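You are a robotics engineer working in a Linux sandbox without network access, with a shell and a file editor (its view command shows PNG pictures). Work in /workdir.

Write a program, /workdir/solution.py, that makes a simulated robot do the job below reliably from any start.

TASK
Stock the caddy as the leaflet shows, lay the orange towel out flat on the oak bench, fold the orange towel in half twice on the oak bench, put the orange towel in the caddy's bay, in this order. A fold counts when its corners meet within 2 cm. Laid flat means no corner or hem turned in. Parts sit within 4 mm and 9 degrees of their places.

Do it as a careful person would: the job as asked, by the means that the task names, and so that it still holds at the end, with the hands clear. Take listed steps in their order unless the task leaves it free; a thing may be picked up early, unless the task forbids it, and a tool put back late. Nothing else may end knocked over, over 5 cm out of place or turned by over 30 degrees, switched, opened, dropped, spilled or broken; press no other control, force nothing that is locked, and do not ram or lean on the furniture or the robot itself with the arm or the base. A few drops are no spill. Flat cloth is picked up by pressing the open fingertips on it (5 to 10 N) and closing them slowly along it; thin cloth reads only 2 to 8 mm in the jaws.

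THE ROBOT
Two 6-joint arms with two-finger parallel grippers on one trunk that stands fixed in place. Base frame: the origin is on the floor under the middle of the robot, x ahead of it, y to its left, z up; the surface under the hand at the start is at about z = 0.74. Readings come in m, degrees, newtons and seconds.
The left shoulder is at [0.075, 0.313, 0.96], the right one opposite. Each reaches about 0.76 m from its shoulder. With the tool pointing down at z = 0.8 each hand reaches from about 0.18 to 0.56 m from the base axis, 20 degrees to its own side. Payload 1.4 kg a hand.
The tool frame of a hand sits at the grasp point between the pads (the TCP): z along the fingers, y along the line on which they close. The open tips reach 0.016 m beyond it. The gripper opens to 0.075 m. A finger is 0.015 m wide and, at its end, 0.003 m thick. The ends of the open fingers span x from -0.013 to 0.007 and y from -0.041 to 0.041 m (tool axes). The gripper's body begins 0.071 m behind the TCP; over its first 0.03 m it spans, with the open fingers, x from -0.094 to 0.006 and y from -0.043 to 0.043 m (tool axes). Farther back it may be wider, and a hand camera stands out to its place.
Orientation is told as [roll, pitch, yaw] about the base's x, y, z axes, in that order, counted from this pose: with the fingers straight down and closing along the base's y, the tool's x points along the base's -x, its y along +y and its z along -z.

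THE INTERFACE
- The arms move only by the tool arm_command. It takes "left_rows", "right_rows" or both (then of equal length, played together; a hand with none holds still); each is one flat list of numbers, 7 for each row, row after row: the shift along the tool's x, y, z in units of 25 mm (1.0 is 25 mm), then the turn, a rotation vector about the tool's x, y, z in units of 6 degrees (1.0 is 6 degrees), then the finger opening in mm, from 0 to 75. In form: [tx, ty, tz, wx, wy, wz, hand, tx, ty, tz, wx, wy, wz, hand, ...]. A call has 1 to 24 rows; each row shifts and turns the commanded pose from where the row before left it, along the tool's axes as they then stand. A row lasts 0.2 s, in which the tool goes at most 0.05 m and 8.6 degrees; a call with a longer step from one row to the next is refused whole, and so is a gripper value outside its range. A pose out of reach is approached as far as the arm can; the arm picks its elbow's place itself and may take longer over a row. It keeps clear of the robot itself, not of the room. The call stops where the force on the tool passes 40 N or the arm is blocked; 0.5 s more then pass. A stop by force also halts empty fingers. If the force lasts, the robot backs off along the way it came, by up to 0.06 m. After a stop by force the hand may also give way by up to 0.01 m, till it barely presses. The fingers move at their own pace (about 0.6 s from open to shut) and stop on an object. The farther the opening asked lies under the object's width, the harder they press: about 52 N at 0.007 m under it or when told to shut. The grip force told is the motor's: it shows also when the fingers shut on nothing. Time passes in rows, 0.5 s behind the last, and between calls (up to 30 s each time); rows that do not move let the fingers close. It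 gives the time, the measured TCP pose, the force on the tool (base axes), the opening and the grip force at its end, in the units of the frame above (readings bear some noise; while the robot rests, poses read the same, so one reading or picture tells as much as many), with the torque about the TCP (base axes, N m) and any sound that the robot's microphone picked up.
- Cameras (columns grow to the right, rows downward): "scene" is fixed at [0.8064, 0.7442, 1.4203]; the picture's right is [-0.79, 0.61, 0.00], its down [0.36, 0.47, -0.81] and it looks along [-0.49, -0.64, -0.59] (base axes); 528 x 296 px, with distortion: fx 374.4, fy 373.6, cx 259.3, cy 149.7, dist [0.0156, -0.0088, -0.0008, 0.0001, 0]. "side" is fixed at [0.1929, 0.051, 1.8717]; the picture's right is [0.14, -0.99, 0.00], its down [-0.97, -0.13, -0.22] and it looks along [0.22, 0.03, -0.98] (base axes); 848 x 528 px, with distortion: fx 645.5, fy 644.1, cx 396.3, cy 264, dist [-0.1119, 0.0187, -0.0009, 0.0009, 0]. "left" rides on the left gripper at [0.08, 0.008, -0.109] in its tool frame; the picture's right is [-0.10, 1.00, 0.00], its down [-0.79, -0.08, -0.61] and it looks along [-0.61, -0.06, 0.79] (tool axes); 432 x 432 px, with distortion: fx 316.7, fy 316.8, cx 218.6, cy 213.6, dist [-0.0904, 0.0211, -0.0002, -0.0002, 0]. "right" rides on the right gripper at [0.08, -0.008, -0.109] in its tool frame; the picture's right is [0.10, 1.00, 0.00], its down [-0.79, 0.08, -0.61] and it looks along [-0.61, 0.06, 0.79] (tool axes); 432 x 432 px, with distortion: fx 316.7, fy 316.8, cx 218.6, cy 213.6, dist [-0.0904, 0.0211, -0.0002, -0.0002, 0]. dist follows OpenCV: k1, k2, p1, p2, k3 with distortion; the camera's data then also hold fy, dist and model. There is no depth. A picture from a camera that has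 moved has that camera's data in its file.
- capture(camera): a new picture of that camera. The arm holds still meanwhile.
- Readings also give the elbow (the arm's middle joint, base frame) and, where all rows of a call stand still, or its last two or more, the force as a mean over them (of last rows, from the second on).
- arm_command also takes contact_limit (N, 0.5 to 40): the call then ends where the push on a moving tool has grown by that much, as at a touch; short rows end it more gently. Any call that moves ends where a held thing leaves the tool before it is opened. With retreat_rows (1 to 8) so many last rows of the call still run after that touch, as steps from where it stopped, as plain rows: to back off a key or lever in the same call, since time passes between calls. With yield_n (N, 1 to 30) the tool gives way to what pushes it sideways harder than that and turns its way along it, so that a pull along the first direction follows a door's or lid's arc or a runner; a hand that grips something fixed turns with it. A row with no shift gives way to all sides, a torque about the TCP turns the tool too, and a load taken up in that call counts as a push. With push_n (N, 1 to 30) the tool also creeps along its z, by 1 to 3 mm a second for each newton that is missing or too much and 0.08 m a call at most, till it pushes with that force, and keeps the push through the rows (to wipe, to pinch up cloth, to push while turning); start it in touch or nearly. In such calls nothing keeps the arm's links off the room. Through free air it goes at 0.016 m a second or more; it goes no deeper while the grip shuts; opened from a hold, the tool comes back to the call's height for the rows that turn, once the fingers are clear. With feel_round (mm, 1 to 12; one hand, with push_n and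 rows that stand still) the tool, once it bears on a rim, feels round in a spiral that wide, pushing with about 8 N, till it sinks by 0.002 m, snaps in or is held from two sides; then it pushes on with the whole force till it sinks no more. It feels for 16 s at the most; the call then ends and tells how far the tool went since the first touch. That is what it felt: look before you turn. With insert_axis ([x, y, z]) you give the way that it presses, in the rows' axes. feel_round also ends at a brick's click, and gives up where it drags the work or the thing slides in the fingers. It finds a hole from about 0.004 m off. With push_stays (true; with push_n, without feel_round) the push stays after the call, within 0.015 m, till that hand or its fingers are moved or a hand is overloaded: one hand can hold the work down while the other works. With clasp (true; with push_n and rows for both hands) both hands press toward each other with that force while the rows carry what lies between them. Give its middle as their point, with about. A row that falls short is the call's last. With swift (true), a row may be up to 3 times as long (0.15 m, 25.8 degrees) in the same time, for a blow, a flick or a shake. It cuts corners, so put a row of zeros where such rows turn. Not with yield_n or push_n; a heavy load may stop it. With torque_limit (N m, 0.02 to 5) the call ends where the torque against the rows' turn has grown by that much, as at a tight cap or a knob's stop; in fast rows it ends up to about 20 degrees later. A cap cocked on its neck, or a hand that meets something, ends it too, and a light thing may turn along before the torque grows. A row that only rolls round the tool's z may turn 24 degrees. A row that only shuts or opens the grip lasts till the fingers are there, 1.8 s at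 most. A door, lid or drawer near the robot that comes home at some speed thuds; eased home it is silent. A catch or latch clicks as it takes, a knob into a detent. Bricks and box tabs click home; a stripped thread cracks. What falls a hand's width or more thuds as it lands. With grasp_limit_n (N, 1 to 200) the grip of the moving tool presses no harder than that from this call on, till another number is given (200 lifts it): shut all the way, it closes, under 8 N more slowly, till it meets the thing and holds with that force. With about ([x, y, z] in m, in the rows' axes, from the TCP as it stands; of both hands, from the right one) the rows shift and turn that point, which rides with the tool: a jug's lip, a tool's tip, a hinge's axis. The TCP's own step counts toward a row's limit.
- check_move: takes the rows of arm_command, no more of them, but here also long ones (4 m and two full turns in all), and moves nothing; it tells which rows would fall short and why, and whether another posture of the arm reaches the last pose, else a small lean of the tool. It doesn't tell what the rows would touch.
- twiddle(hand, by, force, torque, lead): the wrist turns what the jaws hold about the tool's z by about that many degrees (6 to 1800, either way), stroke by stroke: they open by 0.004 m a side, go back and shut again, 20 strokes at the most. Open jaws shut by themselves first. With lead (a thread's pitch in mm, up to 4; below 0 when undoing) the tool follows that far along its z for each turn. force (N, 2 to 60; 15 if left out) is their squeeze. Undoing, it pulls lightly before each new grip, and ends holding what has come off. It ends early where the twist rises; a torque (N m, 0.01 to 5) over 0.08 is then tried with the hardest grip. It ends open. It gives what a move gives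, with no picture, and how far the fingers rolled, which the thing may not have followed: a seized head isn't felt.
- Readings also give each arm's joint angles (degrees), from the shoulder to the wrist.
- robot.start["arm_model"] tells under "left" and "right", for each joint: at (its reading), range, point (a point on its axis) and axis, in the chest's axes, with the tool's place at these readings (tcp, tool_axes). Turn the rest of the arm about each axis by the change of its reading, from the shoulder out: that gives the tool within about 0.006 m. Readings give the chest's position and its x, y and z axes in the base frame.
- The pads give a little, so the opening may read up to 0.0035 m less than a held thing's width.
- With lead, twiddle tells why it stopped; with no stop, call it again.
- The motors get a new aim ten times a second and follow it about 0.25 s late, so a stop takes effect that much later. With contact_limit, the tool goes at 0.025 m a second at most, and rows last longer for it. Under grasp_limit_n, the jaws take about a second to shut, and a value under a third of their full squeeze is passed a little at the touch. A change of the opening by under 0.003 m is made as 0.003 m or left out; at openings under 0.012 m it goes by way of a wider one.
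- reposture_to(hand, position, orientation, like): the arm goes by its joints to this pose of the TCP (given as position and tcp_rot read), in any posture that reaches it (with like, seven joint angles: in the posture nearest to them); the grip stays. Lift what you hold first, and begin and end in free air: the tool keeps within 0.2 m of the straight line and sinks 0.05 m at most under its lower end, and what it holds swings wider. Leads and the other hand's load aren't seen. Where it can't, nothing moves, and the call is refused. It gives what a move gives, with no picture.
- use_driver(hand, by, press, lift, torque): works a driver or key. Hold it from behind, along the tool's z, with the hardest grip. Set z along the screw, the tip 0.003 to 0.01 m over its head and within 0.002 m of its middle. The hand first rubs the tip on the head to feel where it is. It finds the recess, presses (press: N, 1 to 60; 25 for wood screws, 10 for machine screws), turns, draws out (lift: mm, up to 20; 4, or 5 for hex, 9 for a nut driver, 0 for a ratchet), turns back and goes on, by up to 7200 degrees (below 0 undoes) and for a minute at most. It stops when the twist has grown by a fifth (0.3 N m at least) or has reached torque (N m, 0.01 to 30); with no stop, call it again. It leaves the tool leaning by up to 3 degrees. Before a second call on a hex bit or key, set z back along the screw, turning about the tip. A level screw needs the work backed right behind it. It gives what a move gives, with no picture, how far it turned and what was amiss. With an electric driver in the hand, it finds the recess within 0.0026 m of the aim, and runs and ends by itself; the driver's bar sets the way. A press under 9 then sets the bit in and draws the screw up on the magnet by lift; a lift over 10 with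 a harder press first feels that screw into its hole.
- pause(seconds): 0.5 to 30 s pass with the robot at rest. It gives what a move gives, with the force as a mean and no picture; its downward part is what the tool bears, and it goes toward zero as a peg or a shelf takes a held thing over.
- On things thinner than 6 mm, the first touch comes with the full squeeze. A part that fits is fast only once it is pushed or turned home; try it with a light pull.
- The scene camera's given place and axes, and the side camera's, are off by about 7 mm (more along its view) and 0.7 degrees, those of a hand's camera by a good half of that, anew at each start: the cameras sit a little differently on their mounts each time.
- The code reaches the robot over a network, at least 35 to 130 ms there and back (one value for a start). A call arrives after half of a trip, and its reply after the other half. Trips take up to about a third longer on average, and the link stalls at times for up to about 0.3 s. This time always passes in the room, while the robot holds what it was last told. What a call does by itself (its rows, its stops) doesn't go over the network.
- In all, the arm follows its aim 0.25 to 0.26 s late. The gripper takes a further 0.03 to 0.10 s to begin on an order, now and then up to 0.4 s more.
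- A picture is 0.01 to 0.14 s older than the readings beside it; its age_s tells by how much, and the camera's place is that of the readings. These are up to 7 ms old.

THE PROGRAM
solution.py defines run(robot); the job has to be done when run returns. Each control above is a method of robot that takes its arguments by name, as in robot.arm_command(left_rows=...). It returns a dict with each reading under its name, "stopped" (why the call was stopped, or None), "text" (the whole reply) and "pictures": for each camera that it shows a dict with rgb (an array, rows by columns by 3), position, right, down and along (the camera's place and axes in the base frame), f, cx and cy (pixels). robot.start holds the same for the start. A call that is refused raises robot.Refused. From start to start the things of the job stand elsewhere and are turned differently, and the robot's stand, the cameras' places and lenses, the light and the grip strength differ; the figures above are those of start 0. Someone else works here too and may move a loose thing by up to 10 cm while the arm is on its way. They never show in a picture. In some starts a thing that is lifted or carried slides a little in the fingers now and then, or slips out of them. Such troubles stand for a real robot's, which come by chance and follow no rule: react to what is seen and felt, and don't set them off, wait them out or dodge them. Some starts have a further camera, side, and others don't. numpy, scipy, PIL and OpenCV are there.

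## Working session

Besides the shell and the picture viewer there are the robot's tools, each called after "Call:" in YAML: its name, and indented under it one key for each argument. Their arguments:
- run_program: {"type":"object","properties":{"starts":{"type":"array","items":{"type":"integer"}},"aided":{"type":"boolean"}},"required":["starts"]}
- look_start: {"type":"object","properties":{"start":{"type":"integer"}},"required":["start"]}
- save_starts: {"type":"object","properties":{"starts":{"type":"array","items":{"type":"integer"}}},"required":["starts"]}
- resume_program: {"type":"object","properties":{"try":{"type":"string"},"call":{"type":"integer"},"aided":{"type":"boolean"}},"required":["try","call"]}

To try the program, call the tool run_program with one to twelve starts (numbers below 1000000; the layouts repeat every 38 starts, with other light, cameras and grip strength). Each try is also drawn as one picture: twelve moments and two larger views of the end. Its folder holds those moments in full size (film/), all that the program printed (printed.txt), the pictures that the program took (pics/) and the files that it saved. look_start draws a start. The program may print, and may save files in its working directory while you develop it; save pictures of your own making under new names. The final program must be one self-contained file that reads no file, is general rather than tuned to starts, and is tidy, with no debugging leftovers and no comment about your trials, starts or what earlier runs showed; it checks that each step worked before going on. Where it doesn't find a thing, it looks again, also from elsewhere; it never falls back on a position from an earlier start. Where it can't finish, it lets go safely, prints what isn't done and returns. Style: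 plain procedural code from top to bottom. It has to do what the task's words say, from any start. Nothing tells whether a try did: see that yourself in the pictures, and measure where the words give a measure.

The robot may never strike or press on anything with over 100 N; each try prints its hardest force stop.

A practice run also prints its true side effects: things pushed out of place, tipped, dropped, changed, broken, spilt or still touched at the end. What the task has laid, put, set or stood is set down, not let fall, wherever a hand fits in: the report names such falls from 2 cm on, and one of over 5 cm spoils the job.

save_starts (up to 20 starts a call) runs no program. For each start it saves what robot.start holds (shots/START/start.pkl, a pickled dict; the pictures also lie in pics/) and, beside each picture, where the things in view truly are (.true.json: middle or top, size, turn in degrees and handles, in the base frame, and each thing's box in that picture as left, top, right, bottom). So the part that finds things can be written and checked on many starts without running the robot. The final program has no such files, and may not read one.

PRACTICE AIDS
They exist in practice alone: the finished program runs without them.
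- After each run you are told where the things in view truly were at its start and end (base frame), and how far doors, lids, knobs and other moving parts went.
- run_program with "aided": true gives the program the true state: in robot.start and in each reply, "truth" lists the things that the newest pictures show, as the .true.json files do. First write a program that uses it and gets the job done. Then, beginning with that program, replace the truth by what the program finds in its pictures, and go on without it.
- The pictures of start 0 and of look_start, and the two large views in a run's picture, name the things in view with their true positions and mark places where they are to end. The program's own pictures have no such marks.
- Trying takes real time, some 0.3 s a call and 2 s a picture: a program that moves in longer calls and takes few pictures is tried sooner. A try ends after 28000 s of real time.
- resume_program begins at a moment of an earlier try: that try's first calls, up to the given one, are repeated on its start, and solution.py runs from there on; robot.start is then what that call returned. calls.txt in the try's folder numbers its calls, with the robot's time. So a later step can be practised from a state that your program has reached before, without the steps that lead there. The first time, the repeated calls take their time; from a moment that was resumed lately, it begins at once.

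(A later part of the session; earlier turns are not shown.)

```bash
cd /workdir; ls; ls runs | tail -20; wc -l src/*.py
```

```text
D.pkl
__pycache__
ba.py
dv.py
exp.py
exp_collect.py
exp_rep.py
exp_t1.py
exp_t2.py
exp_t3.py
exp_t4.py
leaf.pkl
lib.py
lib2.py
mk.sh
mkres.sh
mont.py
pics
prof.py
runs
sh.sh
shots
solution.py
src
src_033
st.sh
start0
sw.sh
t1.py
t10.py
t11.py
t12.py
t13.py
t14.py
t15.py
t16.py
t17.py
t18.py
t19.py
t2.py
t20.py
t21.py
t22.py
t23.py
t24.py
t25.py
t26.py
t27.py
t28.py
t29.py
t3.py
t30.py
t31.py
t32.py
t33.py
t34.py
t35.py
t36.py
t37.py
t38.py
t39.py
t4.py
t40.py
t41.py
t42.py
t43.py
t44.py
t45.py
t46.py
t47.py
t48.py
t49.py
t5.py
t50.py
t51.py
t52.py
t53.py
t54.py
t55.py
t6.py
t7.py
t8.py
t9.py
towel_v1.py
towel_v2.py
towel_v3.py
towel_v4.py
tt.py
v
029_start12
030_start12
031_start12
032_start12
033_start40
033_start43
033_start48
033_start50
034_start76
034_start77
034_start78
034_start79
034_start82
034_start83
034_start84
034_start85
034_start89
034_start90
034_start96
034_start98
    81 src/bench.py
   175 src/cal.py
    43 src/cam.py
    58 src/dev.py
    56 src/devmore.py
    63 src/devmotion.py
    79 src/job.py
    96 src/kin.py
   344 src/move.py
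    54 src/see.py
   231 src/see2.py
   414 src/stock.py
   202 src/survey.py
   756 src/towel.py
  2652 total
```

```bash
cd /workdir; sed -n 1,380p src/towel.py
```

```text
# ---------------------------------------------------------------- seeing the towel

SIDE = 0.31
FINE = 0.002
CLOTH_Z = BENCH_Z + 0.003


def dark_lines(view):
    """How much darker each pixel is than what lies to both sides of it, as at a crease or a loose edge."""
    shade = np.log(cv2.GaussianBlur(view["colour"][..., :2].sum(-1), (0, 0), 1.0) + 20)
    return cv2.morphologyEx(shade, cv2.MORPH_BLACKHAT, cv2.getStructuringElement(cv2.MORPH_ELLIPSE, (11, 11)))


def cloth_map(views, middle, z=CLOTH_Z):
    """The towel as seen from above on a fine grid: how deep inside it each cell lies, its creases, and its outline, anticlockwise.

    A view that is at odds with the others is left out."""
    span = np.arange(-0.32, 0.32, FINE)
    points = np.stack(np.broadcast_arrays(middle[0] + span[:, None], middle[1] + span[None, :], z), -1)
    layers = np.array([[sample(image, pixels) for image in (view["clear"], colour_mask(view, "orange"), dark_lines(view))] for view in views for pixels in [project(view, points)]])
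    clear, orange, dark = np.moveaxis(layers * (layers[:, :1] > 0.99), 1, 0)
    odds = (clear * np.abs(orange - orange.sum(0) / np.maximum(clear.sum(0), 1))).sum((1, 2)) * FINE ** 2
    log('odds', odds.round(4))  #dev
    clear, orange, dark = (layer[odds < 0.003 + 1.6 * np.median(odds)] for layer in (clear, orange, dark))
    origin, seen, share = points[0, 0], clear.sum(0), orange.sum(0) / np.maximum(clear.sum(0), 1)
    labels, count = ndimage.label(ndimage.binary_closing(ndimage.binary_opening(share > 0.5, iterations=2), iterations=2))
    if not count or np.bincount(labels.ravel())[1:].max() * FINE ** 2 < 0.004:
        return None
    mask = ndimage.binary_erosion(ndimage.binary_fill_holes(labels == 1 + np.argmax(np.bincount(labels.ravel())[1:])))
    cells = max(cv2.findContours(mask.T.astype(np.uint8), cv2.RETR_EXTERNAL, cv2.CHAIN_APPROX_NONE)[0], key=len)[::-1, 0]
    ring = ndimage.gaussian_filter1d(cells * FINE, 1.0, axis=0, mode="wrap")
    run = np.concatenate([[0], np.cumsum(np.linalg.norm(np.roll(ring, -1, 0) - ring, axis=1))])
    outline = np.column_stack([np.interp(np.arange(0, run[-1], FINE), run[:-1], ring[:, k], period=run[-1]) for k in (0, 1)])
    return {"origin": origin, "creases": (dark > 0.06).sum(0) >= 2, "outline": origin + np.pad(outline, ((0, 0), (0, 1))), "area": mask.sum() * FINE ** 2,
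            "depth": FINE * (ndimage.distance_transform_edt(mask) - ndimage.distance_transform_edt(~mask)).astype(np.float32),
            "middle": origin + np.append(np.argwhere(mask).mean(0) * FINE, 0), "unseen": int((ndimage.binary_dilation(mask, iterations=3) & ~mask & (seen == 0)).sum())}


def depth_in(cloth, points):
    """How far inside the towel's outline the points lie."""
    return sample(cloth["depth"] + 1, (np.asarray(points) - cloth["origin"])[..., 1::-1] / FINE) - 1


def corners_of(cloth, reach=0.026):
    """The sharp corners of the outline: place, angle, and the ways along the two edges."""
    outline, k = cloth["outline"], round(reach / FINE)
    after, before = np.roll(outline, -k, 0) - outline, np.roll(outline, k, 0) - outline
    angle = np.degrees(np.arctan2(np.cross(after, before)[:, 2], (after * before).sum(1))) % 360
    sharpest = np.nonzero((angle == ndimage.minimum_filter1d(angle, 2 * k + 1, mode="wrap")) & (angle < 135))[0]
    return [{"at": outline[i] - 0.002 * unit(after[i] + before[i]), "angle": angle[i], "index": i} for i in sharpest]


def whole_hems(cloth):
    """The stretches of the outline that are straight, as long as a side and end in corners: how far each is from that, and its ends, anticlockwise."""
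    corners, hems = corners_of(cloth), []
    for a in corners:
        for b in corners:
            chord = b["at"] - a["at"]
            if abs(np.linalg.norm(chord) - SIDE) < 0.025 and max(a["angle"], b["angle"]) < 122:
                between = np.roll(cloth["outline"], -a["index"], 0)[:(b["index"] - a["index"]) % len(cloth["outline"])]
                bend = np.abs((between - a["at"]) @ cross(UP, unit(chord))).max()
                if bend < 0.025:
                    hems.append((150 * abs(np.linalg.norm(chord) - SIDE + 0.005) + 80 * bend + 0.04 * (abs(a["angle"] - 95) + abs(b["angle"] - 95)), a["at"], b["at"]))
    return hems


def box_of(cloth):
    """The four corners, anticlockwise, of the straight sides that best fit the outline."""
    outline = cloth["outline"]
    box = np.pad(cv2.boxPoints(cv2.minAreaRect((outline[:, :2] * 1000).astype(np.float32))) / 1000.0, ((0, 0), (0, 1))) + outline[0, 2] * UP
    box = box[np.argsort([bearing(corner - box.mean(0)) for corner in box])]
    normals, offsets = [], []
    for a, b in zip(box, np.roll(box, -1, 0)):
        along, inward = ((outline - a) @ np.column_stack([unit(b - a), cross(UP, unit(b - a))])).T
        own = (np.abs(along / np.linalg.norm(b - a) - 0.5) < 0.4) & (inward < 0.3 * np.linalg.norm(box - np.roll(box, 1, 0), axis=1).min())
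        slope, start = np.polyfit(along[own], inward[own], 1) if own.sum() > 5 else (0.0, 0.0)
        normals.append(cross(UP, unit(b - a)) - slope * unit(b - a))
        offsets.append(normals[-1] @ a + start)
    return np.array([np.linalg.solve([normals[k - 1], normals[k], UP], [offsets[k - 1], offsets[k], outline[0, 2]]) for k in range(4)])


def shows_as(cloth, least, most):
    """Whether the towel fills a box whose short and long sides lie between these lengths."""
    box = box_of(cloth)
    sides = np.linalg.norm(box - np.roll(box, 1, 0), axis=1).reshape(2, 2)
    sides = sides[:, np.argsort(sides.sum(0))]
    log('shape', np.round(box[:, :2], 3).tolist(), (sides.T * 1000).round().tolist(), depth_in(cloth, box).round(3), round(cloth['area'] / sides.mean(0).prod(), 3))  #dev
    return (sides > least).all() and (sides < most).all() and cloth["area"] > 0.97 * sides.mean(0).prod() and depth_in(cloth, box).min() > -0.013


def creased(cloth, depth):
    """Whether a crease or a loose edge shows farther inside the outline than this."""
    log('creases', [int((cloth["creases"] & (cloth["depth"] > d)).sum()) for d in (0.008, 0.012, 0.016, 0.02, 0.03)])  #dev
    return (cloth["creases"] & (cloth["depth"] > depth)).sum() > 12


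def is_flat(cloth):
    """Whether the towel shows as its whole square, with no corner or hem turned in."""
    return shows_as(cloth, SIDE - 0.017, SIDE + 0.016) and not creased(cloth, 0.01)


def note_towel(middle, way=heading(0), half=(SIDE / 2, SIDE / 2), height=0.05):
    state["things"]["towel"] = {"name": "towel", "at": np.array([*middle[:2], BENCH_Z]), "axes": rot(UP * math.radians(bearing(way))), "half": np.array(half), "top": BENCH_Z + height}


def see_towel(z=CLOTH_Z):
    """Both hands look down on the towel in turn. Where it isn't, they look over the bench for it."""
    for attempt in range(3):
        views, middle = [], state["things"].get("towel", {}).get("at")
        for hand in OTHER if middle is not None else ():
            park(OTHER[hand])
            state["grip"][hand] = 75.0
            for shift, tilt in ((-0.08, -15), (0.05, -5)):
                views.append(look_at(hand, middle + [shift, 0, 0], -0.6 * bearing(middle - ARM_BASE[hand]), tilt, 0.38))
        park("right")
        cloth = cloth_map([view for view in views if view], middle, z) if any(views) else None
        if cloth:
            box = box_of(cloth)
            note_towel(box.mean(0), box[1] - box[0], np.linalg.norm(box[1:3] - box[:2], axis=1) / 2)
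            CLOTHS.append(cloth); log('cloth', round(cloth['area'] / SIDE ** 2, 3), cloth['unseen'], cloth['middle'].round(3)); snap('seen', ('side',) * ('side' in state['robot'].start['pictures']) or ('scene',))  #dev
            if cloth["unseen"] < 10 or (attempt and np.linalg.norm(box.mean(0) - middle) < 0.03):
                return cloth
        else:
            park("left")
            note_heap(look_over(OUTLOOKS))
    return cloth


def edge_shift(view, start, end, outward):
    """How far outward of this line the view shows the towel's edge, or 0 if it doesn't show it."""
    steps = np.arange(-0.04, 0.04, 0.001)
    pixels = project(view, np.linspace(start, end, 16)[:, None] + steps[:, None] * outward)
    clear, orange = sample(view["clear"], pixels) > 0.99, sample(colour_mask(view, "orange"), pixels) > 0.5
    inside, beyond = (ndimage.minimum_filter1d(clear & part, 7, axis=1) for part in (orange, ~orange))
    found = np.array([steps[4 + np.argmax(row)] + 0.0005 for row in inside[:, :-8] & beyond[:, 8:] if row.any()])
    agreeing = max((found[np.abs(found - shift) < 0.003] for shift in found), key=len, default=[])
    log('edge', len(found), len(agreeing), np.round(np.mean(agreeing), 4) if len(agreeing) else '')  #dev
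    return float(np.mean(agreeing)) if len(agreeing) >= 4 else 0.0


# ---------------------------------------------------------------- handling cloth
# A hold is where the fingertips touch the cloth and how the hand is turned: x, y, z, yaw, tilt and lean.
# The tilt keeps both fingertips level; the lean raises the left one.

TIP = np.array([0.005, 0.0, 0.016])
RACK_ENDS = np.array([[x, y, -0.12] for x in (-0.094, 0.006) for y in (-0.1, 0.1)])
LOW_TILTS, HIGH_TILTS = range(-12, 43, 6), range(-11, 71, 9)
GOOD = 6.0
THINNEST = 0.0016
SIDES = {"left": 1, "right": -1}


def hold_pose(hold):
    R = rot(heading(hold[3]) * math.radians(hold[5])) @ tool_axes(hold[3], hold[4])
    return hold[:3] - R @ TIP, R


def hold_now(hand):
    p, R = tool_now(hand)
    yaw, lean, back = Rotation.from_matrix(R @ TOOL_DOWN.T).as_euler("ZXY", degrees=True)
    return np.array([*(p + R @ TIP), yaw, -back, lean])


def shifted(hold, shift):
    return hold + np.pad(shift, (0, 3))


def above(hold, height):
    return shifted(hold, height * UP)


def lead(stations, step=0.02, **options):
    """Leads the hands together through the stations, each of which gives a hold for every hand."""
    stations = [{hand: hold_now(hand) for hand in stations[0]}] + list(stations)
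    paths = {hand: [] for hand in stations[0]}
    for a, b in zip(stations, stations[1:]):
        count = max(steps_between(hold_pose(a[hand]), hold_pose(b[hand]), step) for hand in paths)
        for hand in paths:
            paths[hand] += [read_joints(hand, *hold_pose(hold)) for hold in np.linspace(a[hand], b[hand], count + 1)[1:]]
    return command(paths, **options)


def ease(hand, hold, opening=0.04):
    """The merit of a hold: the degrees that the joints have left there, or 1 for each 3 mm of clearance."""
    p, R = hold_pose(hold)
    reach, to_trunk = within_reach(hand, (p, R)), outside(*((p + RACK_ENDS @ R.T)[:, ::2] - [0.12, 0.87]).T).min()
    return min(reach, min(clearance(hand, (p, R), opening, None, ("towel", "bench")), to_trunk) / 0.003 - 2, GOOD) if reach > -8 else reach


def best_of(candidates, merits):
    """The first of the candidates whose least merit is the highest, after that merit."""
    best = -math.inf, None
    for candidate in candidates:
        least = GOOD
        for merit in merits(candidate):
            least = min(least, merit)
            if least <= best[0] + 0.1:
                break
        else:
            best = least, candidate
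        if best[0] >= GOOD:
            break
    return best


def hold_options(hand, places, tilt, tilts, opening=0.04):
    """Holds at these places, rows of cost, point, yaw and lean, with each tilt: their merits and the holds, the best first."""
    options = [(min(merit, 4 * merit) - cost - 0.04 * abs(hold[4] - tilt), hold) for cost, point, yaw, lean in places
               for hold in (np.array([*point, yaw, t, lean]) for t in tilts) for merit in [ease(hand, hold, opening)]]
    return sorted(options, key=lambda option: -option[0])[:40]


def best_station(options):
    """The holds, one from each hand's options, that suit best and keep the arms apart, after their merit."""
    if len(options) == 1:
        return next((choices[0][0], {hand: choices[0][1]}) for hand, choices in options.items())
    left, right = ([(merit, hold, arm_balls(hand, read_joints(hand, *hold_pose(hold)))) for merit, hold in options[hand]] for hand in OTHER)
    merit, a, b = max(((min(a[0], b[0]) + 0.5 * max(a[0], b[0]) + 1000 * min(apart(a[2], b[2]) - 0.022, 0), a[1], b[1]) for a in left for b in right), key=lambda choice: choice[0])
    return merit / 1.5, {"left": a, "right": b}


def station(wishes, twists=(0, -12, 12, -28, 28), leans=(1.0, 0.6, 0.3, 0.0)):
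    """The holds nearest to the wished ones that the hands can take, at the same points."""
    tilts = LOW_TILTS if min(wish[2] for wish in wishes.values()) < 0.8 else HIGH_TILTS
    merit, holds = best_station({hand: hold_options(hand, [(0.1 * abs(twist) + 0.08 * abs(lean - wish[5]), wish[:3], wish[3] + twist, lean)
                                                           for twist in twists for lean in {part * wish[5] for part in leans}], wish[4], tilts) for hand, wish in wishes.items()})
    log('station', round(merit, 1), {h[0]: np.round(v, 3).tolist() for h, v in holds.items()})  #dev
    return holds


def pinch_places(cloth, corner, yaw, opening, margin):
    """For yaws about this one, the place nearest to the corner that has both open fingertips on the cloth."""
    span = np.arange(-0.08, 0.081, 0.002)
    points, places = corner + np.stack(np.meshgrid(span, span, [0.0]), -1).reshape(-1, 3), []
    for turn in range(-165, 166, 15):
        tips = [points + s * (opening / 2 + 0.002) * heading(yaw + turn + 90) + a * heading(yaw + turn) for s in (-1, 1) for a in (-0.002, 0.004)]
        far = np.linalg.norm(points - corner, axis=1) + (np.min([depth_in(cloth, tip) for tip in tips], axis=0) < margin)
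        places.append((0.05 * abs(turn) + 150 * max(0.0, far.min() - 0.5 * opening - 1.5 * margin), points[np.argmin(far)], yaw + turn, 0.0))
    return places


def bear_on(hand, hold, force):
    """Lowers the fingers in small steps till they rest, and bears on them."""
    for _ in range(8):
        gap = hold_now(hand)[2] - hold[2]
        if gap < 0.001 or (nudge(hand, min(gap, 0.004))[2] > -0.0008 and gap < 0.003):
            break
    for push in (2.0, force):
        for _ in range(4):
            if press(hand, TIP, push)[2] > -0.0012:
                break
    log('pressed', hand, np.round((hold_now(hand) - hold) * [1000, 1000, 1000, 1, 1, 1], 1), state['reply'][hand + '_contact_force'], extra())  #dev


def touch_down(hand, hold, opening, force):
    """Sets the open fingers on the cloth. False if the hand doesn't get there."""
    state["grip"][hand], hover = 1000 * opening, min(hold[2] - BENCH_Z, 0.007) + 0.007
    travel(hand, hold_pose(above(hold, hover + 0.022)), ("towel",))
    lead([{hand: above(hold, hover + 0.004)}], 0.008)
    settle(hand, hold_pose(above(hold, hover))[0], 0.0015)
    if np.linalg.norm((hold_now(hand) - above(hold, hover))[:3]) > 0.018:
        return False
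    bear_on(hand, hold, force)
    return True


def closing_way(hold, way):
    """The level line along which the fingers close, pointing more or less that way."""
    return heading(hold[3] + 90) * np.sign(heading(hold[3] + 90) @ way)


def close_on(holds, force, inward):
    """Closes the fingers slowly along the cloth; those on the inward side, if there is one, stay where they are."""
    for _ in range(3):
        rows, count = {}, int(max(width_now(hand) for hand in holds) / 0.004) + 1
        for hand, hold in holds.items():
            (p, R), width = state["aim"][hand], width_now(hand)
            shift = width / 2 * closing_way(hold, inward)
            state["aim"][hand], state["grip"][hand] = (p + shift, R), 0.0
            rows[hand] = [[*(shift @ R / count / 0.025), 0, 0, 0, 1000 * w] for w in np.linspace(width, 0, count + 1)[1:]] + [STILL + [0.0]] * 2
        if not play(rows, grasp_limit_n=200):
            break
        for hand in holds:
            state["grip"][hand] = 1000 * width_now(hand)
            press(hand, TIP, force)
    for hand in holds: log('closed', hand, np.round((hold_now(hand) - holds[hand]) * [1000, 1000, 1000, 1, 1, 1], 1), state['reply'][hand + '_contact_force'], width_now(hand), extra())  #dev


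def has_cloth(hands, least):
    return all(width_now(hand) > least for hand in hands)


def release(ways, opening, stroke=0.0, onward=np.zeros(3)):
    """Opens the fingers bit by bit while the hands right themselves; of each pair only the one that is ahead along the hand's way moves.

    The other then strokes flat what they held, along that way and onward, and the hands go up."""
    holds = {hand: hold_now(hand) for hand in ways}
    ways = {hand: closing_way(holds[hand], way) for hand, way in ways.items()}
    stations = [{hand: shifted(hold, part * (opening - width_now(hand)) / 2 * ways[hand]) * [1, 1, 1, 1, 1, (1 - part) ** 2] for hand, hold in holds.items()}
                for part in np.linspace(0, 1, 9)[1:]]
    lead(stations, touching=True, opening=opening)
    snap('opened', ('scene',))  #dev
    stroked = {hand: shifted(hold, stroke * (unit(ways[hand] + onward) + 0.2 * UP)) for hand, hold in stations[-1].items()}
    if stroke:
        lead([stroked], 0.006, touching=True)
    lead([{hand: above(hold, 0.025) for hand, hold in stroked.items()}, station({hand: above(hold, 0.06) for hand, hold in stations[-1].items()}, (0,))], 0.012)


def pinch(holds, opening, force, inward, least):
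    """Presses the open fingers on the cloth, closes them along it and lifts a little. Lets go again if the jaws hold too little.

    Gives the holds with the fingers shut where the inner one stood, at the height at which each hand has felt the cloth."""
    if all(touch_down(hand, hold, opening, force) for hand, hold in holds.items()):
        for hand in holds: look(hand)  #dev
        felt = {hand: np.array([*(hold_now(hand) + np.pad(opening / 2 * closing_way(hold, inward), (0, 3)))[:2],
                                CLOTH_Z + np.clip(hold_now(hand)[2] - hold[2], -0.004, 0.003), *hold[3:]]) for hand, hold in holds.items()}
        close_on(holds, force, inward)
        lead([{hand: np.array([*hold_now(hand)[:2], hold[2] + 0.01, *hold[3:]]) for hand, hold in holds.items()}], 0.004)
        if has_cloth(holds, least):
            return felt
    log('PINCH FAILED', [width_now(hand) for hand in holds])  #dev
    release({hand: -inward for hand in holds}, opening)
    return None


def carry(stations, least, step=0.015):
    """Leads the hands through the stations with the cloth. False if they lose it or don't get there."""
    for _ in range(3):
        if not lead(stations, step, touching=True) or not has_cloth(stations[0], least):
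            break
        away = [sum(np.linalg.norm((hold_now(hand) - hold)[:3]) for hand, hold in holds.items()) for holds in stations]
        stations = stations[min(int(np.argmin(away)) + 1, len(stations) - 1):]
    return has_cloth(stations[0], least) and all(np.linalg.norm((hold_now(hand) - hold)[:3]) < 0.04 for hand, hold in stations[-1].items())


def put_down(hands):
    """Lowers the hands, and what cloth they still hold, to the nearest free part of the bench, and lets go there."""
    log('PUT DOWN', [width_now(hand) for hand in hands])  #dev
    here = {hand: hold_now(hand) for hand in hands}
    shifts = sorted((np.array([x, y, 0]) for x in np.arange(-0.2, 0.21, 0.02) for y in np.arange(-0.5, 0.51, 0.02)), key=np.linalg.norm)
    places = {hand: np.array([*hold[:2], CLOTH_Z + 0.025]) for hand, hold in here.items()}
    shift = next((shift for shift in shifts for points in [shift + list(places.values())]
                  if gaps(points, ("towel", "bench")).min() > 0.06 and points[:, 0].min() > max(state["front"] + 0.04, 0.27)), shifts[0])
    if any(width_now(hand) > THINNEST for hand in hands):
        carry([station({hand: shifted(hold, shift) for hand, hold in here.items()}),
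               station({hand: np.array([*(places[hand] + shift), hold[3], 10, 0]) for hand, hold in here.items()})], -1)
    release({hand: np.zeros(3) for hand in hands}, 0.05)


# ---------------------------------------------------------------- making room

def patch_points(middle, ahead):
    span = np.linspace(-SIDE / 2, SIDE / 2, 11)
    return middle + np.array([[a, b] for a in span for b in span if max(abs(a), abs(b)) > SIDE / 2 - 0.001]) @ [ahead, cross(UP, ahead)]


def best_patch():
    """The best patch of the bench for the spread towel: its merit, its middle and the way that its far hem faces."""
    def merits(patch):
        _, middle, ahead = patch
        yield GOOD - 25 * max(0.0, middle[1] - 0.08) - 40 * max(0.0, -0.03 - middle[1])
        for without, more in ((("leaflet",), 0.0), ((), 0.008)):
            room = gaps(patch_points(middle, ahead), ("bench", "towel") + without).min() + more
            yield min(room / 0.004, (room - 0.01) / 0.0005)
        for hand, side in (("right", -1), ("left", 1)):
            holds = [np.array([*(middle + (SIDE / 2 - 0.012) * ahead + side * (SIDE / 2 - inset) * cross(UP, ahead)), bearing(ahead) - side * yaw, tilt, 0])
                     for inset in (0.025, 0.055) for yaw, tilt in ((60, 18), (60, 30), (45, 24), (45, 30), (45, 36))]
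            yield best_of(holds, lambda hold: [3 + ease(hand, hold)])[0]

    liked = max(state["front"] + 0.018, 0.27)
    patches = [(abs(y) + 0.006 * abs(turn) + 3 * abs(near - liked), np.array([near + SIDE / 2 * (1 + math.sin(math.radians(abs(turn)))), y, CLOTH_Z]), heading(turn))
               for turn in (0, -6, 6, -12, 12) for near in liked + np.arange(-0.035, 0.03, 0.007) if near > state["front"] + 0.008 for y in np.arange(-0.1, 0.2, 0.008)]
    merit, (_, middle, ahead) = best_of(sorted(patches, key=lambda patch: patch[0]), merits)
    return merit, middle, ahead


def see_tray():
    """Finds the tray anew."""
```

```bash
cd /workdir; sed -n 380,760p src/towel.py
```

```text
    """Finds the tray anew."""
    park("right")
    for distance in (0.33, 0.42):
        at = state["things"]["tray"]["at"]
        views = [view for turn in (-25, 25) for view in [look_at("left", at, turn, -5, distance)] if view]
        tray = views and find_tray(views, at)
        log('tray', tray and (tray['at'].round(3), round(bearing(tray['axes'][:, 0])), round(tray['score'], 2)), TRUTH.get(NM['tray'], {}).get('centre'), TRUTH.get(NM['tray'], {}).get('yaw'))  #dev
        if tray:
            state["things"]["tray"] = dict(tray, name="tray")
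            return True
    return False


def slide_tray(goal):
    """The left hand takes the empty tray by the middle of a long wall and slides it to the goal."""
    for _ in range(3):
        tray = state["things"].pop("tray")
        shift, across = goal - tray["at"], tray["axes"][:, 1] * np.sign(tray["axes"][1, 1])
        wall = tray["at"] + (TRAY_HALF[1] - 0.003) * across + 0.007 * UP
        hold = best_of([np.array([*wall, bearing(across) - 90, tilt, 0]) for tilt in sorted(LOW_TILTS, key=abs)], lambda hold: (ease("left", hold), ease("left", shifted(hold, shift))))[1]
        state["things"]["tray"], state["grip"]["left"] = tray, 40.0
        travel("left", hold_pose(above(hold, 0.04)))
        lead([{"left": above(hold, 0.004)}], 0.008)
        settle("left", hold_pose(hold)[0], 0.0015)
        set_grip(["left"], 0.0, grasp_limit_n=200)
        log('tray held', width_now('left'), state['reply']['left_contact_force']); look('left')  #dev
        lead([{"left": shifted(hold_now("left"), shift + 0.001 * UP)}], 0.008, touching=True)
        look('left')  #dev
        set_grip(["left"], 0.03)
        lead([{"left": above(hold_now("left"), 0.05)}], 0.01)
        tray["at"] = goal
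        if see_tray() and np.linalg.norm(state["things"]["tray"]["at"] - goal) < 0.015:
            return True
    return False


def make_room():
    """Chooses the patch for the towel, and slides the tray aside if it leaves too little room."""
    seen = "tray" in state["things"] and see_tray()
    merit, *patch = best_patch()
    if seen and merit < GOOD - 0.5:
        tray = state["things"].pop("tray")
        better, *wider = best_patch()
        state["things"]["tray"] = tray
        if better > merit + 0.5:
            state["tray home"] = tray["at"]
            places = [tray["at"] + [0, y, 0] for y in np.arange(0.02, max(0.03, state["left end"] - 0.06 - tray["at"][1]), 0.01)]
            slide_tray(max(places, key=lambda at: min(gap_to_box(dict(tray, at=at), TRAY_HALF, TRAY_TOP, patch_points(*wider)).min(), 0.045)))
            merit, *patch = best_patch()
    log('patch', merit, patch)  #dev
    return patch


# ---------------------------------------------------------------- laying flat
# Two corners are pinched, and the towel is hung from them, drawn taut and led down a slope, so that its free end lands
# first. From a heap that leaves a hem straight, and hung by a whole hem the towel lies flat.

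CORNER_PINCHES = ((0.05, 0.008), (0.06, 0.012), (0.07, 0.014))
LEAST_SPAN = 0.2


def slope_to(middle, way):
    """The points of the slope on which a hanging towel is laid on the patch, clear of the leaflet and of the bench's edge."""
    top, foot = -0.19, 0.135
    if way[0] > 0.7:
        top = max(top, 0.235 - middle[0])
    if way[0] < -0.7:
        top = next((along for along in np.arange(top, -0.12, 0.005) if gaps(np.array([middle + along * way + side * cross(UP, way) for side in (-0.15, 0.15)]),
                                                                          ("bench", "towel", "tray", "caddy") + SUPPLIES).min() > 0.035), -0.12)
        foot = min(top + 0.325, middle[0] - max(state["front"] + 0.035, 0.25))
    return [middle + top * way + 0.337 * UP] + [middle + (top + part * (foot - top)) * way + (0.29 - 0.285 * part) * UP for part in (0, 0.25, 0.55, 0.88, 1)]


def plan_hanging(cloth, a, b, ahead, opening, margin):
    """The holds at these two corners, after their merit, and the way that the towel is then laid."""
    plans = [(-math.inf, None, None)]
    for corners, way in (({"left": b, "right": a}, ahead), ({"left": a, "right": b}, -ahead)):
        yaw = bearing(corners["left"] - corners["right"]) - 90
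        if abs(wrap(yaw - bearing(ahead))) < 115:
            merit, holds = best_station({hand: hold_options(hand, pinch_places(cloth, corners[hand], yaw - 12 * side, opening, margin), 15, LOW_TILTS, opening)
                                         for hand, side in SIDES.items()})
            plans.append((merit - 0.01 * abs(wrap(yaw - bearing(ahead))), holds, way))
    return max(plans, key=lambda plan: plan[0])


def hang_and_lay(holds, way, middle, ahead, opening):
    """Hangs the towel from the holds and lays it on the patch, the held hem facing that way."""
    chord, start = (holds["left"] - holds["right"])[:3], (holds["left"] + holds["right"])[:3] / 2
    span, turn = np.linalg.norm(chord), wrap(bearing(ahead) + 90 - bearing(chord))
    turns = {hand: np.clip(wrap(hold[3] + turn - bearing(ahead)), -50, 50) + bearing(ahead) - hold[3] for hand, hold in holds.items()}
    slope, left = slope_to(middle, way), cross(UP, ahead)

    def pair(point, width, part=1.0):
        return station({hand: np.array([*(point + side * width / 2 * heading(bearing(chord) + part * turn)), holds[hand][3] + part * turns[hand], 25, 0]) for hand, side in SIDES.items()})

    pivot = np.array([0.42, 0.6 * middle[1], CLOTH_Z])
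    done = carry([pair(start + min(1.0, 2 * part) * (pivot - start) + height * UP, span - 0.01 * part, part)
                  for part, height in ((0.0, 0.06), (0.25, 0.16), (0.5, 0.23), (0.75, 0.28), (1.0, 0.31))] + [pair(slope[0], span - 0.01)], THINNEST, 0.02)
    snap('hung', ('scene',))  #dev
    if done:
        top = pair(slope[0], span + 0.02)
        for wanted in np.arange(span, 0.45, 0.012):
            lead([{hand: shifted(top[hand], side * (wanted - span - 0.02) / 2 * left) for hand, side in SIDES.items()}], touching=True)
            taut = np.linalg.norm((hold_now("left") - hold_now("right"))[:3])
            log('span', round(wanted, 3), round(taut, 4), width_now('left'), width_now('right'))  #dev
            if wanted - taut > 0.011 or not has_cloth(holds, THINNEST):
                break
        snap('taut', ('scene',))  #dev
        done = carry([pair(point, min(taut, SIDE)) for point in slope[1:]], -1, 0.02)
        snap('lain', ('scene',))  #dev
    if done:
        release({hand: side * left for hand, side in SIDES.items()}, opening, 0.022, way)
    else:
        put_down(holds)
    note_towel(middle, ahead)


def draw_out(cloth, facing, middle, opening, margin):
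    """One hand takes the corner that faces this way and draws the towel out long across the patch. False if it catches nothing."""
    plans = []
    for turn in (0, 90, 180, 270):
        corner = cloth["outline"][np.argmax(cloth["outline"] @ heading(facing + turn))]
        for hand in OTHER:
            merit, hold = hold_options(hand, pinch_places(cloth, corner, bearing(corner - ARM_BASE[hand]), opening, margin), 15, LOW_TILTS, opening)[0]
            plans.append((min(merit, 0.1 * merit) - 0.01 * turn, hand, hold))
    _, hand, hold = max(plans, key=lambda plan: plan[0])
    log('draw out', hand, hold.round(3))  #dev
    if not pinch({hand: hold}, opening, 8, np.zeros(3), THINNEST):
        return False
    way = heading(90 * SIDES[hand])
    slope = [np.array([*point, bearing(point - ARM_BASE[hand]), 20, 0]) for point in slope_to(np.array([0.42, *middle[1:]]), way)]
    lifted = [shifted(hold, part * (slope[0] - hold)[:3] * [1, 1, 0] + height * UP) for part, height in ((0, 0.08), (0.1, 0.22), (0.3, 0.32))]
    if carry([station({hand: step}) for step in lifted + slope], THINNEST, 0.02):
        release({hand: way}, opening)
    else:
        put_down([hand])
    note_towel(middle)
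    return True


def corner_pairs(cloth, facing, held):
    """Pairs of corners to hang the towel by, after their faults: whole hems, best the far one but not the one last held, and the outermost corners to each side."""
    pairs = [(fault + np.interp(out[0], (-1, 0, 1), (2, 4, 0)) + 6 * (held is not None and out @ held > 0.7), a, b) for fault, a, b in whole_hems(cloth) for out in [cross(unit(b - a), UP)]]
    points = np.array([corner["at"] for corner in corners_of(cloth)] if len(corners_of(cloth)) > 2 else cloth["outline"])
    for quarter in range(4):
        ends = [points[np.argmax(points @ np.array([heading(facing + 90 * quarter + side) for side in (-spread, spread)]).T, axis=0)] for spread in (45, 65, 85)]
        pairs += [(11 + 2 * quarter, a, b) for a, b in ends if np.linalg.norm(b - a) > LEAST_SPAN][:1]
    return sorted(pairs, key=lambda pair: pair[0])


def plan_laying(cloth, facing, held, missed, ahead):
    """The best holds to hang the towel by, and the way to lay it, or None if the hands can't well take any. Pairs that were missed come last."""
    opening, margin = CORNER_PINCHES[len(missed) % 3]
    plans = []
    for fault, a, b in corner_pairs(cloth, facing, held):
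        fault += 4 * sum(np.linalg.norm((a + b) / 2 - place) < 0.04 for place in missed[1:])
        if not plans or 0.3 * GOOD - fault > max(plan[0] for plan in plans):
            merit, holds, way = plan_hanging(cloth, a, b, ahead, opening, margin)
            plans += [(min(merit, 0.3 * merit) - fault, holds, way)] * bool(merit > -5)
            log('pair', round(fault, 1), a[:2].round(3), b[:2].round(3), round(merit, 1), holds and {h[0]: v[[0, 1, 3, 4]].round(3).tolist() for h, v in holds.items()})  #dev
    return max(plans, key=lambda plan: plan[0], default=(0, None, None))[1:]


def lay_flat(middle, ahead):
    """Spreads the towel on the patch. Gives it as it is then seen, or None."""
    missed, held = [], None
    for count in range(16):
        cloth = see_towel()
        if not cloth or (is_flat(cloth) and cloth["area"] > (1.008 - 0.003 * count) * SIDE ** 2 and np.linalg.norm(cloth["middle"] - middle) < 0.04):
            return cloth
        opening, margin = CORNER_PINCHES[len(missed) % 3]
        holds, way = plan_laying(cloth, 15 + 90 * (count - len(missed)), held, missed, ahead)
        if not holds or len(missed) > 3:
            missed, held = [] if draw_out(cloth, 45 + 90 * count, middle, opening, margin) else missed + [cloth["middle"]], None
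        elif felt := pinch(holds, opening, 8, np.zeros(3), THINNEST):
            snap('pinched', ('scene',))  #dev
            hang_and_lay(felt, way, middle, ahead, opening)
            missed, held = [], way
        else:
            missed.append((holds["left"] + holds["right"])[:3] / 2)
    return None


# ---------------------------------------------------------------- folding
# A hem is pinched across, with the outer finger on the bench just beyond it, so that only a curl stands in the jaws.
# It is carried over in an arc, and the hand leans on to lay that curl out flat.

ARC = ((0.14, 0.045), (0.37, 0.08), (0.63, 0.08), (0.84, 0.05), (0.97, 0.012), (1.0, 0.0))
PLY, BEYOND = 0.006, 0.005
# By the number of layers: the opening, the push, how much lower the outer fingertip stands, and the least that the shut jaws read when they hold them all.
PINCHES = {1: (0.048, 7, 0.0035, THINNEST), 2: (0.056, 12, 0.0075, 0.0053), 4: (0.066, 12, 0.013, 0.0135)}


def leaning(yaw, way, angle):
    """The lean that lays the hand over toward the way."""
    return -angle * float(heading(yaw + 90) @ way)


def edge_options(hand, cloth, points, outward, twists, layers, opening):
    """Holds across the towel's edge at one of these points and with one of these twists, the first liked best."""
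    step, places = PINCHES[layers][2], []
    for rank, point in enumerate(points):
        edge = point + np.clip(depth_in(cloth, [point])[0], -0.01, 0.01) * outward
        for order, twist in enumerate(twists):
            out = heading(bearing(outward) + twist)
            middle = np.array([*(edge + (BEYOND / (out @ outward) - opening / 2) * out)[:2], BENCH_Z + step / 2])
            places += [(0.8 * rank + 0.6 * order, middle, yaw, leaning(yaw, out, math.degrees(step / opening))) for yaw in wrap(bearing(out) + np.array([-90, 90]))]
    return hold_options(hand, places, 10, LOW_TILTS, opening)


def mirrored(vector, way):
    return vector - 2 * (vector @ way) * way


def arc(holds, ends, way, parts):
    """The stations on which the hands carry a hem over to the ends."""
    stations = []
    for part, height in parts:
        wishes = {}
        for hand, hold in holds.items():
            yaw = hold[3] + part * wrap(bearing(mirrored(heading(hold[3]), way)) - hold[3])
            wishes[hand] = np.array([*(hold[:3] + part * (ends[hand] - hold[:3]) + height * UP), yaw, min(hold[4], 20), leaning(yaw, way, 35 * part)])
        stations.append(station(wishes))
    return stations


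def turn_over(holds, ends, way, layers, opening, edges):
    """Carries the held hem over to lie at the ends. On the way each hand looks at the edges, rows of two ends and the way outward, that it is to meet."""
    least = 0.7 * PINCHES[layers][3]
    ends = {hand: np.array([*end[:2], holds[hand][2] + 2 * layers * PLY]) for hand, end in ends.items()}
    done = carry(arc(holds, ends, way, ARC[:4]), least)
    if done:
        for hand in holds:
            view, moved = look(hand), np.zeros(3)
            for start, end, outward in edges[hand]:
                moved += edge_shift(view, start + moved, end + moved, outward) * outward
            ends[hand] = ends[hand] + moved
        snap('over', ('scene',))  #dev
        stations = arc(holds, ends, way, ARC[4:])
        done = carry(stations, least, 0.01)
    if not done:
        put_down(holds)
        return
    for hand, hold in stations[-1].items():
        settle(hand, hold_pose(hold)[0], 0.002)
        log('down', hand, np.round(hold_now(hand), 4), np.round(hold, 4)); look(hand)  #dev
    snap('down', ('scene',))  #dev
    release({hand: way for hand in holds}, opening, 0.03)


def fold_once(cloth, misses):
    """Both hands take the far corners and lay them on the near ones. False if they don't catch them.

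    The top layer is laid a little to the right: it is the inner one of the second fold, and then comes out longer on the left."""
    box = box_of(cloth)
    near, far = (dict(zip(("right", "left"), sorted(part, key=lambda corner: corner[1]))) for part in np.split(box[np.argsort(box[:, 0])], 2))
    way = unit(sum(near.values()) - sum(far.values()))
    outward = {hand: unit(far[hand] - far[OTHER[hand]]) for hand in far}
    opening, force, _, least = PINCHES[1]
    opening += 0.006 * misses
    merit, holds = best_station({hand: edge_options(hand, cloth, far[hand] - np.outer((0.01, 0.025, 0.045), outward[hand]), -way, side * np.array([45, 37, 55, 30]), 1, opening) for hand, side in SIDES.items()})
    log('fold1', round(merit, 1), holds)  #dev
    holds = pinch(holds, opening, force, way, least)
    if holds:
        log('holds', holds); snap('1pinched', ('scene',))  #dev
        ends = {hand: near[hand] + mirrored(hold[:3] - far[hand], way) + 0.002 * way + 0.003 * outward[hand] + 0.006 * outward["right"] for hand, hold in holds.items()}
        edges = {hand: [(corner - 0.02 * outward[hand], corner - 0.06 * outward[hand], way), (corner - 0.006 * way, corner - 0.04 * way, outward[hand])] for hand, corner in near.items()}
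        note_towel(box.mean(0) + SIDE / 4 * way, way, (SIDE / 4, SIDE / 2))
        turn_over(holds, ends, way, 1, opening, edges)
    return bool(holds)


def fold_again(cloth, misses):
    """One hand takes the strip's left end and lays it on the right end. False if it doesn't catch both layers."""
    box = box_of(cloth)
    met, taken = (part[np.argsort(part[:, 0])] for part in np.split(box[np.argsort(box[:, 1])], 2))
    way, plans = unit(met.mean(0) - taken.mean(0)), []
    opening, force, _, least = PINCHES[2]
    opening += 0.006 * misses
    first = (0.078, 0.058, 0.042)[layout() % 3]  #dev
    for hand in OTHER:
        merit, hold = edge_options(hand, cloth, taken[0] + np.outer((first, 0.078), unit(taken[1] - taken[0])), -way, (0, -12, 12), 2, opening)[0]
        ends = [(0.06 * (30 - lean), met[0] + mirrored(hold[:3] - taken[0], way) + 0.025 * UP, hold[3], leaning(hold[3], way, lean)) for lean in (30, 15, 0)]
        plans.append((min(merit, hold_options(hand, ends, 10, LOW_TILTS)[0][0]), hand, hold))
    log('fold2', first, [(round(p[0], 1), p[1], p[2].round(3)) for p in plans])  #dev
    _, hand, hold = max(plans, key=lambda plan: plan[0])
    holds = pinch({hand: hold}, opening, force, way, least)
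    if holds:
        log('holds', holds); snap('2pinched', ('scene',))  #dev
        note_towel(box.mean(0) + SIDE / 4 * way, way, (SIDE / 4, SIDE / 4))
        turn_over(holds, {hand: met[0] + mirrored(holds[hand][:3] - taken[0], way) + 0.004 * way}, way, 2, opening, {hand: [(met[0], met[1], way)]})
    return bool(holds)


# ---------------------------------------------------------------- stowing
# The folded towel is pinched across the side where its four hems lie, so that none of them can slide. It hangs from there,
# is carried over the supplies and led down a ramp into the bay, so that its last fold lands first.

HANGING = 0.16
RAMP = ((0.0, 0.19), (-0.08, 0.17), (-0.085, 0.135), (-0.04, 0.085), (0.005, 0.04), (0.02, 0.024))


def bay_middle():
    caddy = state["things"]["caddy"]
    return np.array([*(caddy["at"] + caddy["axes"][:, :2] @ BAY_MIDDLE[:2])[:2], CADDY_FLOOR])


def plan_stowing(cloth, opening):
    """The right hand's way with the folded towel, after its merit: the holds from its hems up, those on the ramp, and the way that the hems face now and then."""
    box = box_of(cloth)
    hems = box[np.argsort(box[:, 1])[:2]]
    outward, along, plans = unit(hems.mean(0) - box.mean(0)), bearing(state["things"]["caddy"]["axes"][:, 0]), []
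    for merit, hold in edge_options("right", cloth, [hems.mean(0)], outward, (0,), 4, opening)[:12]:
        lifted = [shifted(hold, height * UP - back * outward) * [1, 1, 1, 1, 1, 0] for back, height in ((0.03, 0.08), (0.05, 0.17))]
        merit = min(merit, 2 * ease("right", lifted[-1]) + 4)
        for quarter, more in ((quarter, more) for quarter in range(4) for more in (0, -12, 12)):
            way = heading(along + 90 * quarter)
            turn = wrap(bearing(way) - bearing(outward))
            ramp = [np.array([*(bay_middle() + ahead * way + height * UP), hold[3] + turn, hold[4] + more, 0]) for ahead, height in RAMP]
            least = min(ease("right", ramp[0]), ease("right", ramp[1]), ease("right", ramp[-1], opening))
            plans.append((merit + min(least, 4 * least) - 0.01 * abs(turn) - 2 * (quarter % 2) - 0.15 * abs(more), [hold] + lifted, ramp, outward, way))
    return max(plans, key=lambda plan: plan[0])


def over_supplies(start, end):
    """The stations on which the hanging towel passes over the supplies that stand between these two holds."""
    line = np.linspace(start[:2], end[:2], 20)
    tops = [CADDY_FLOOR + HEIGHTS[name] for name in SUPPLIES if np.linalg.norm(line - hole_of(name)[:2], axis=1).min() < 0.125]
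    return [station({"right": np.array([*point, max(tops) + HANGING, start[3], start[4], 0])}, (0, -15, 15, -30, 30, -50, 50)) for point in line[[0, 10, 19]]] if tops else []


def stow(cloth, misses):
    """The right hand carries the twice folded towel into the caddy's bay. False if it doesn't catch all the layers."""
    opening, force, _, least = PINCHES[4]
    opening = (0.066, 0.056, 0.073)[layout() // 3 % 3]  #dev
    opening = min(opening + 0.004 * misses, 0.074)
    merit, (hold, *lifted), ramp, outward, way = plan_stowing(cloth, opening)
    log('stow', opening, round(merit, 1), hold.round(3), way.round(2), ramp[0].round(3))  #dev
    if not pinch({"right": hold}, opening, force, -outward, least if misses < 2 else least / 2):
        return False
    snap('3pinched', ('scene',)); look('right')  #dev
    done = carry([{"right": step} for step in lifted], least / 2)
    snap('3up', ('scene',)); look('right')  #dev
    done = done and carry(over_supplies(lifted[-1], ramp[0]) + [{"right": ramp[0]}], least / 2, 0.02)
    snap('3over', ('scene',)); look('right')  #dev
    if done and carry([{"right": step} for step in ramp[1:]], least / 2, 0.01):
        snap('3down', ('scene',)); look('right')  #dev
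        release({"right": way}, opening)
        note_towel(bay_middle(), way, (SIDE / 4, SIDE / 4))
    else:
        put_down(["right"])
    return True


def see_stowed():
    """The towel as the right hand sees it in the bay, or None."""
    park("left")
    state["grip"]["right"] = 75.0
    views = [look_at("right", bay_middle(), turn, tilt, 0.33) for turn, tilt in ((0, -15), (-50, -10), (50, -10))]
    return cloth_map([view for view in views if view], bay_middle(), CADDY_FLOOR + 2 * PLY) if any(views) else None


def is_stowed(cloth):
    """Whether the towel lies folded within the bay."""
    reach = np.abs(((cloth["outline"] - bay_middle()) @ state["things"]["caddy"]["axes"])[:, :2]).max(0)
    log('bay', (reach - BAY_HALF).round(3))  #dev
    return (reach < BAY_HALF + 0.006).all() and is_packet(cloth)


def is_strip(cloth):
    """Whether the towel shows as folded in half, corner on corner."""
    return shows_as(cloth, (0.144, SIDE - 0.017), (0.168, SIDE + 0.022)) and not creased(cloth, 0.026)


def is_packet(cloth):
    """Whether the towel shows as folded in half twice, corner on corner."""
    return shows_as(cloth, 0.135, 0.185) and not creased(cloth, 0.034)
```

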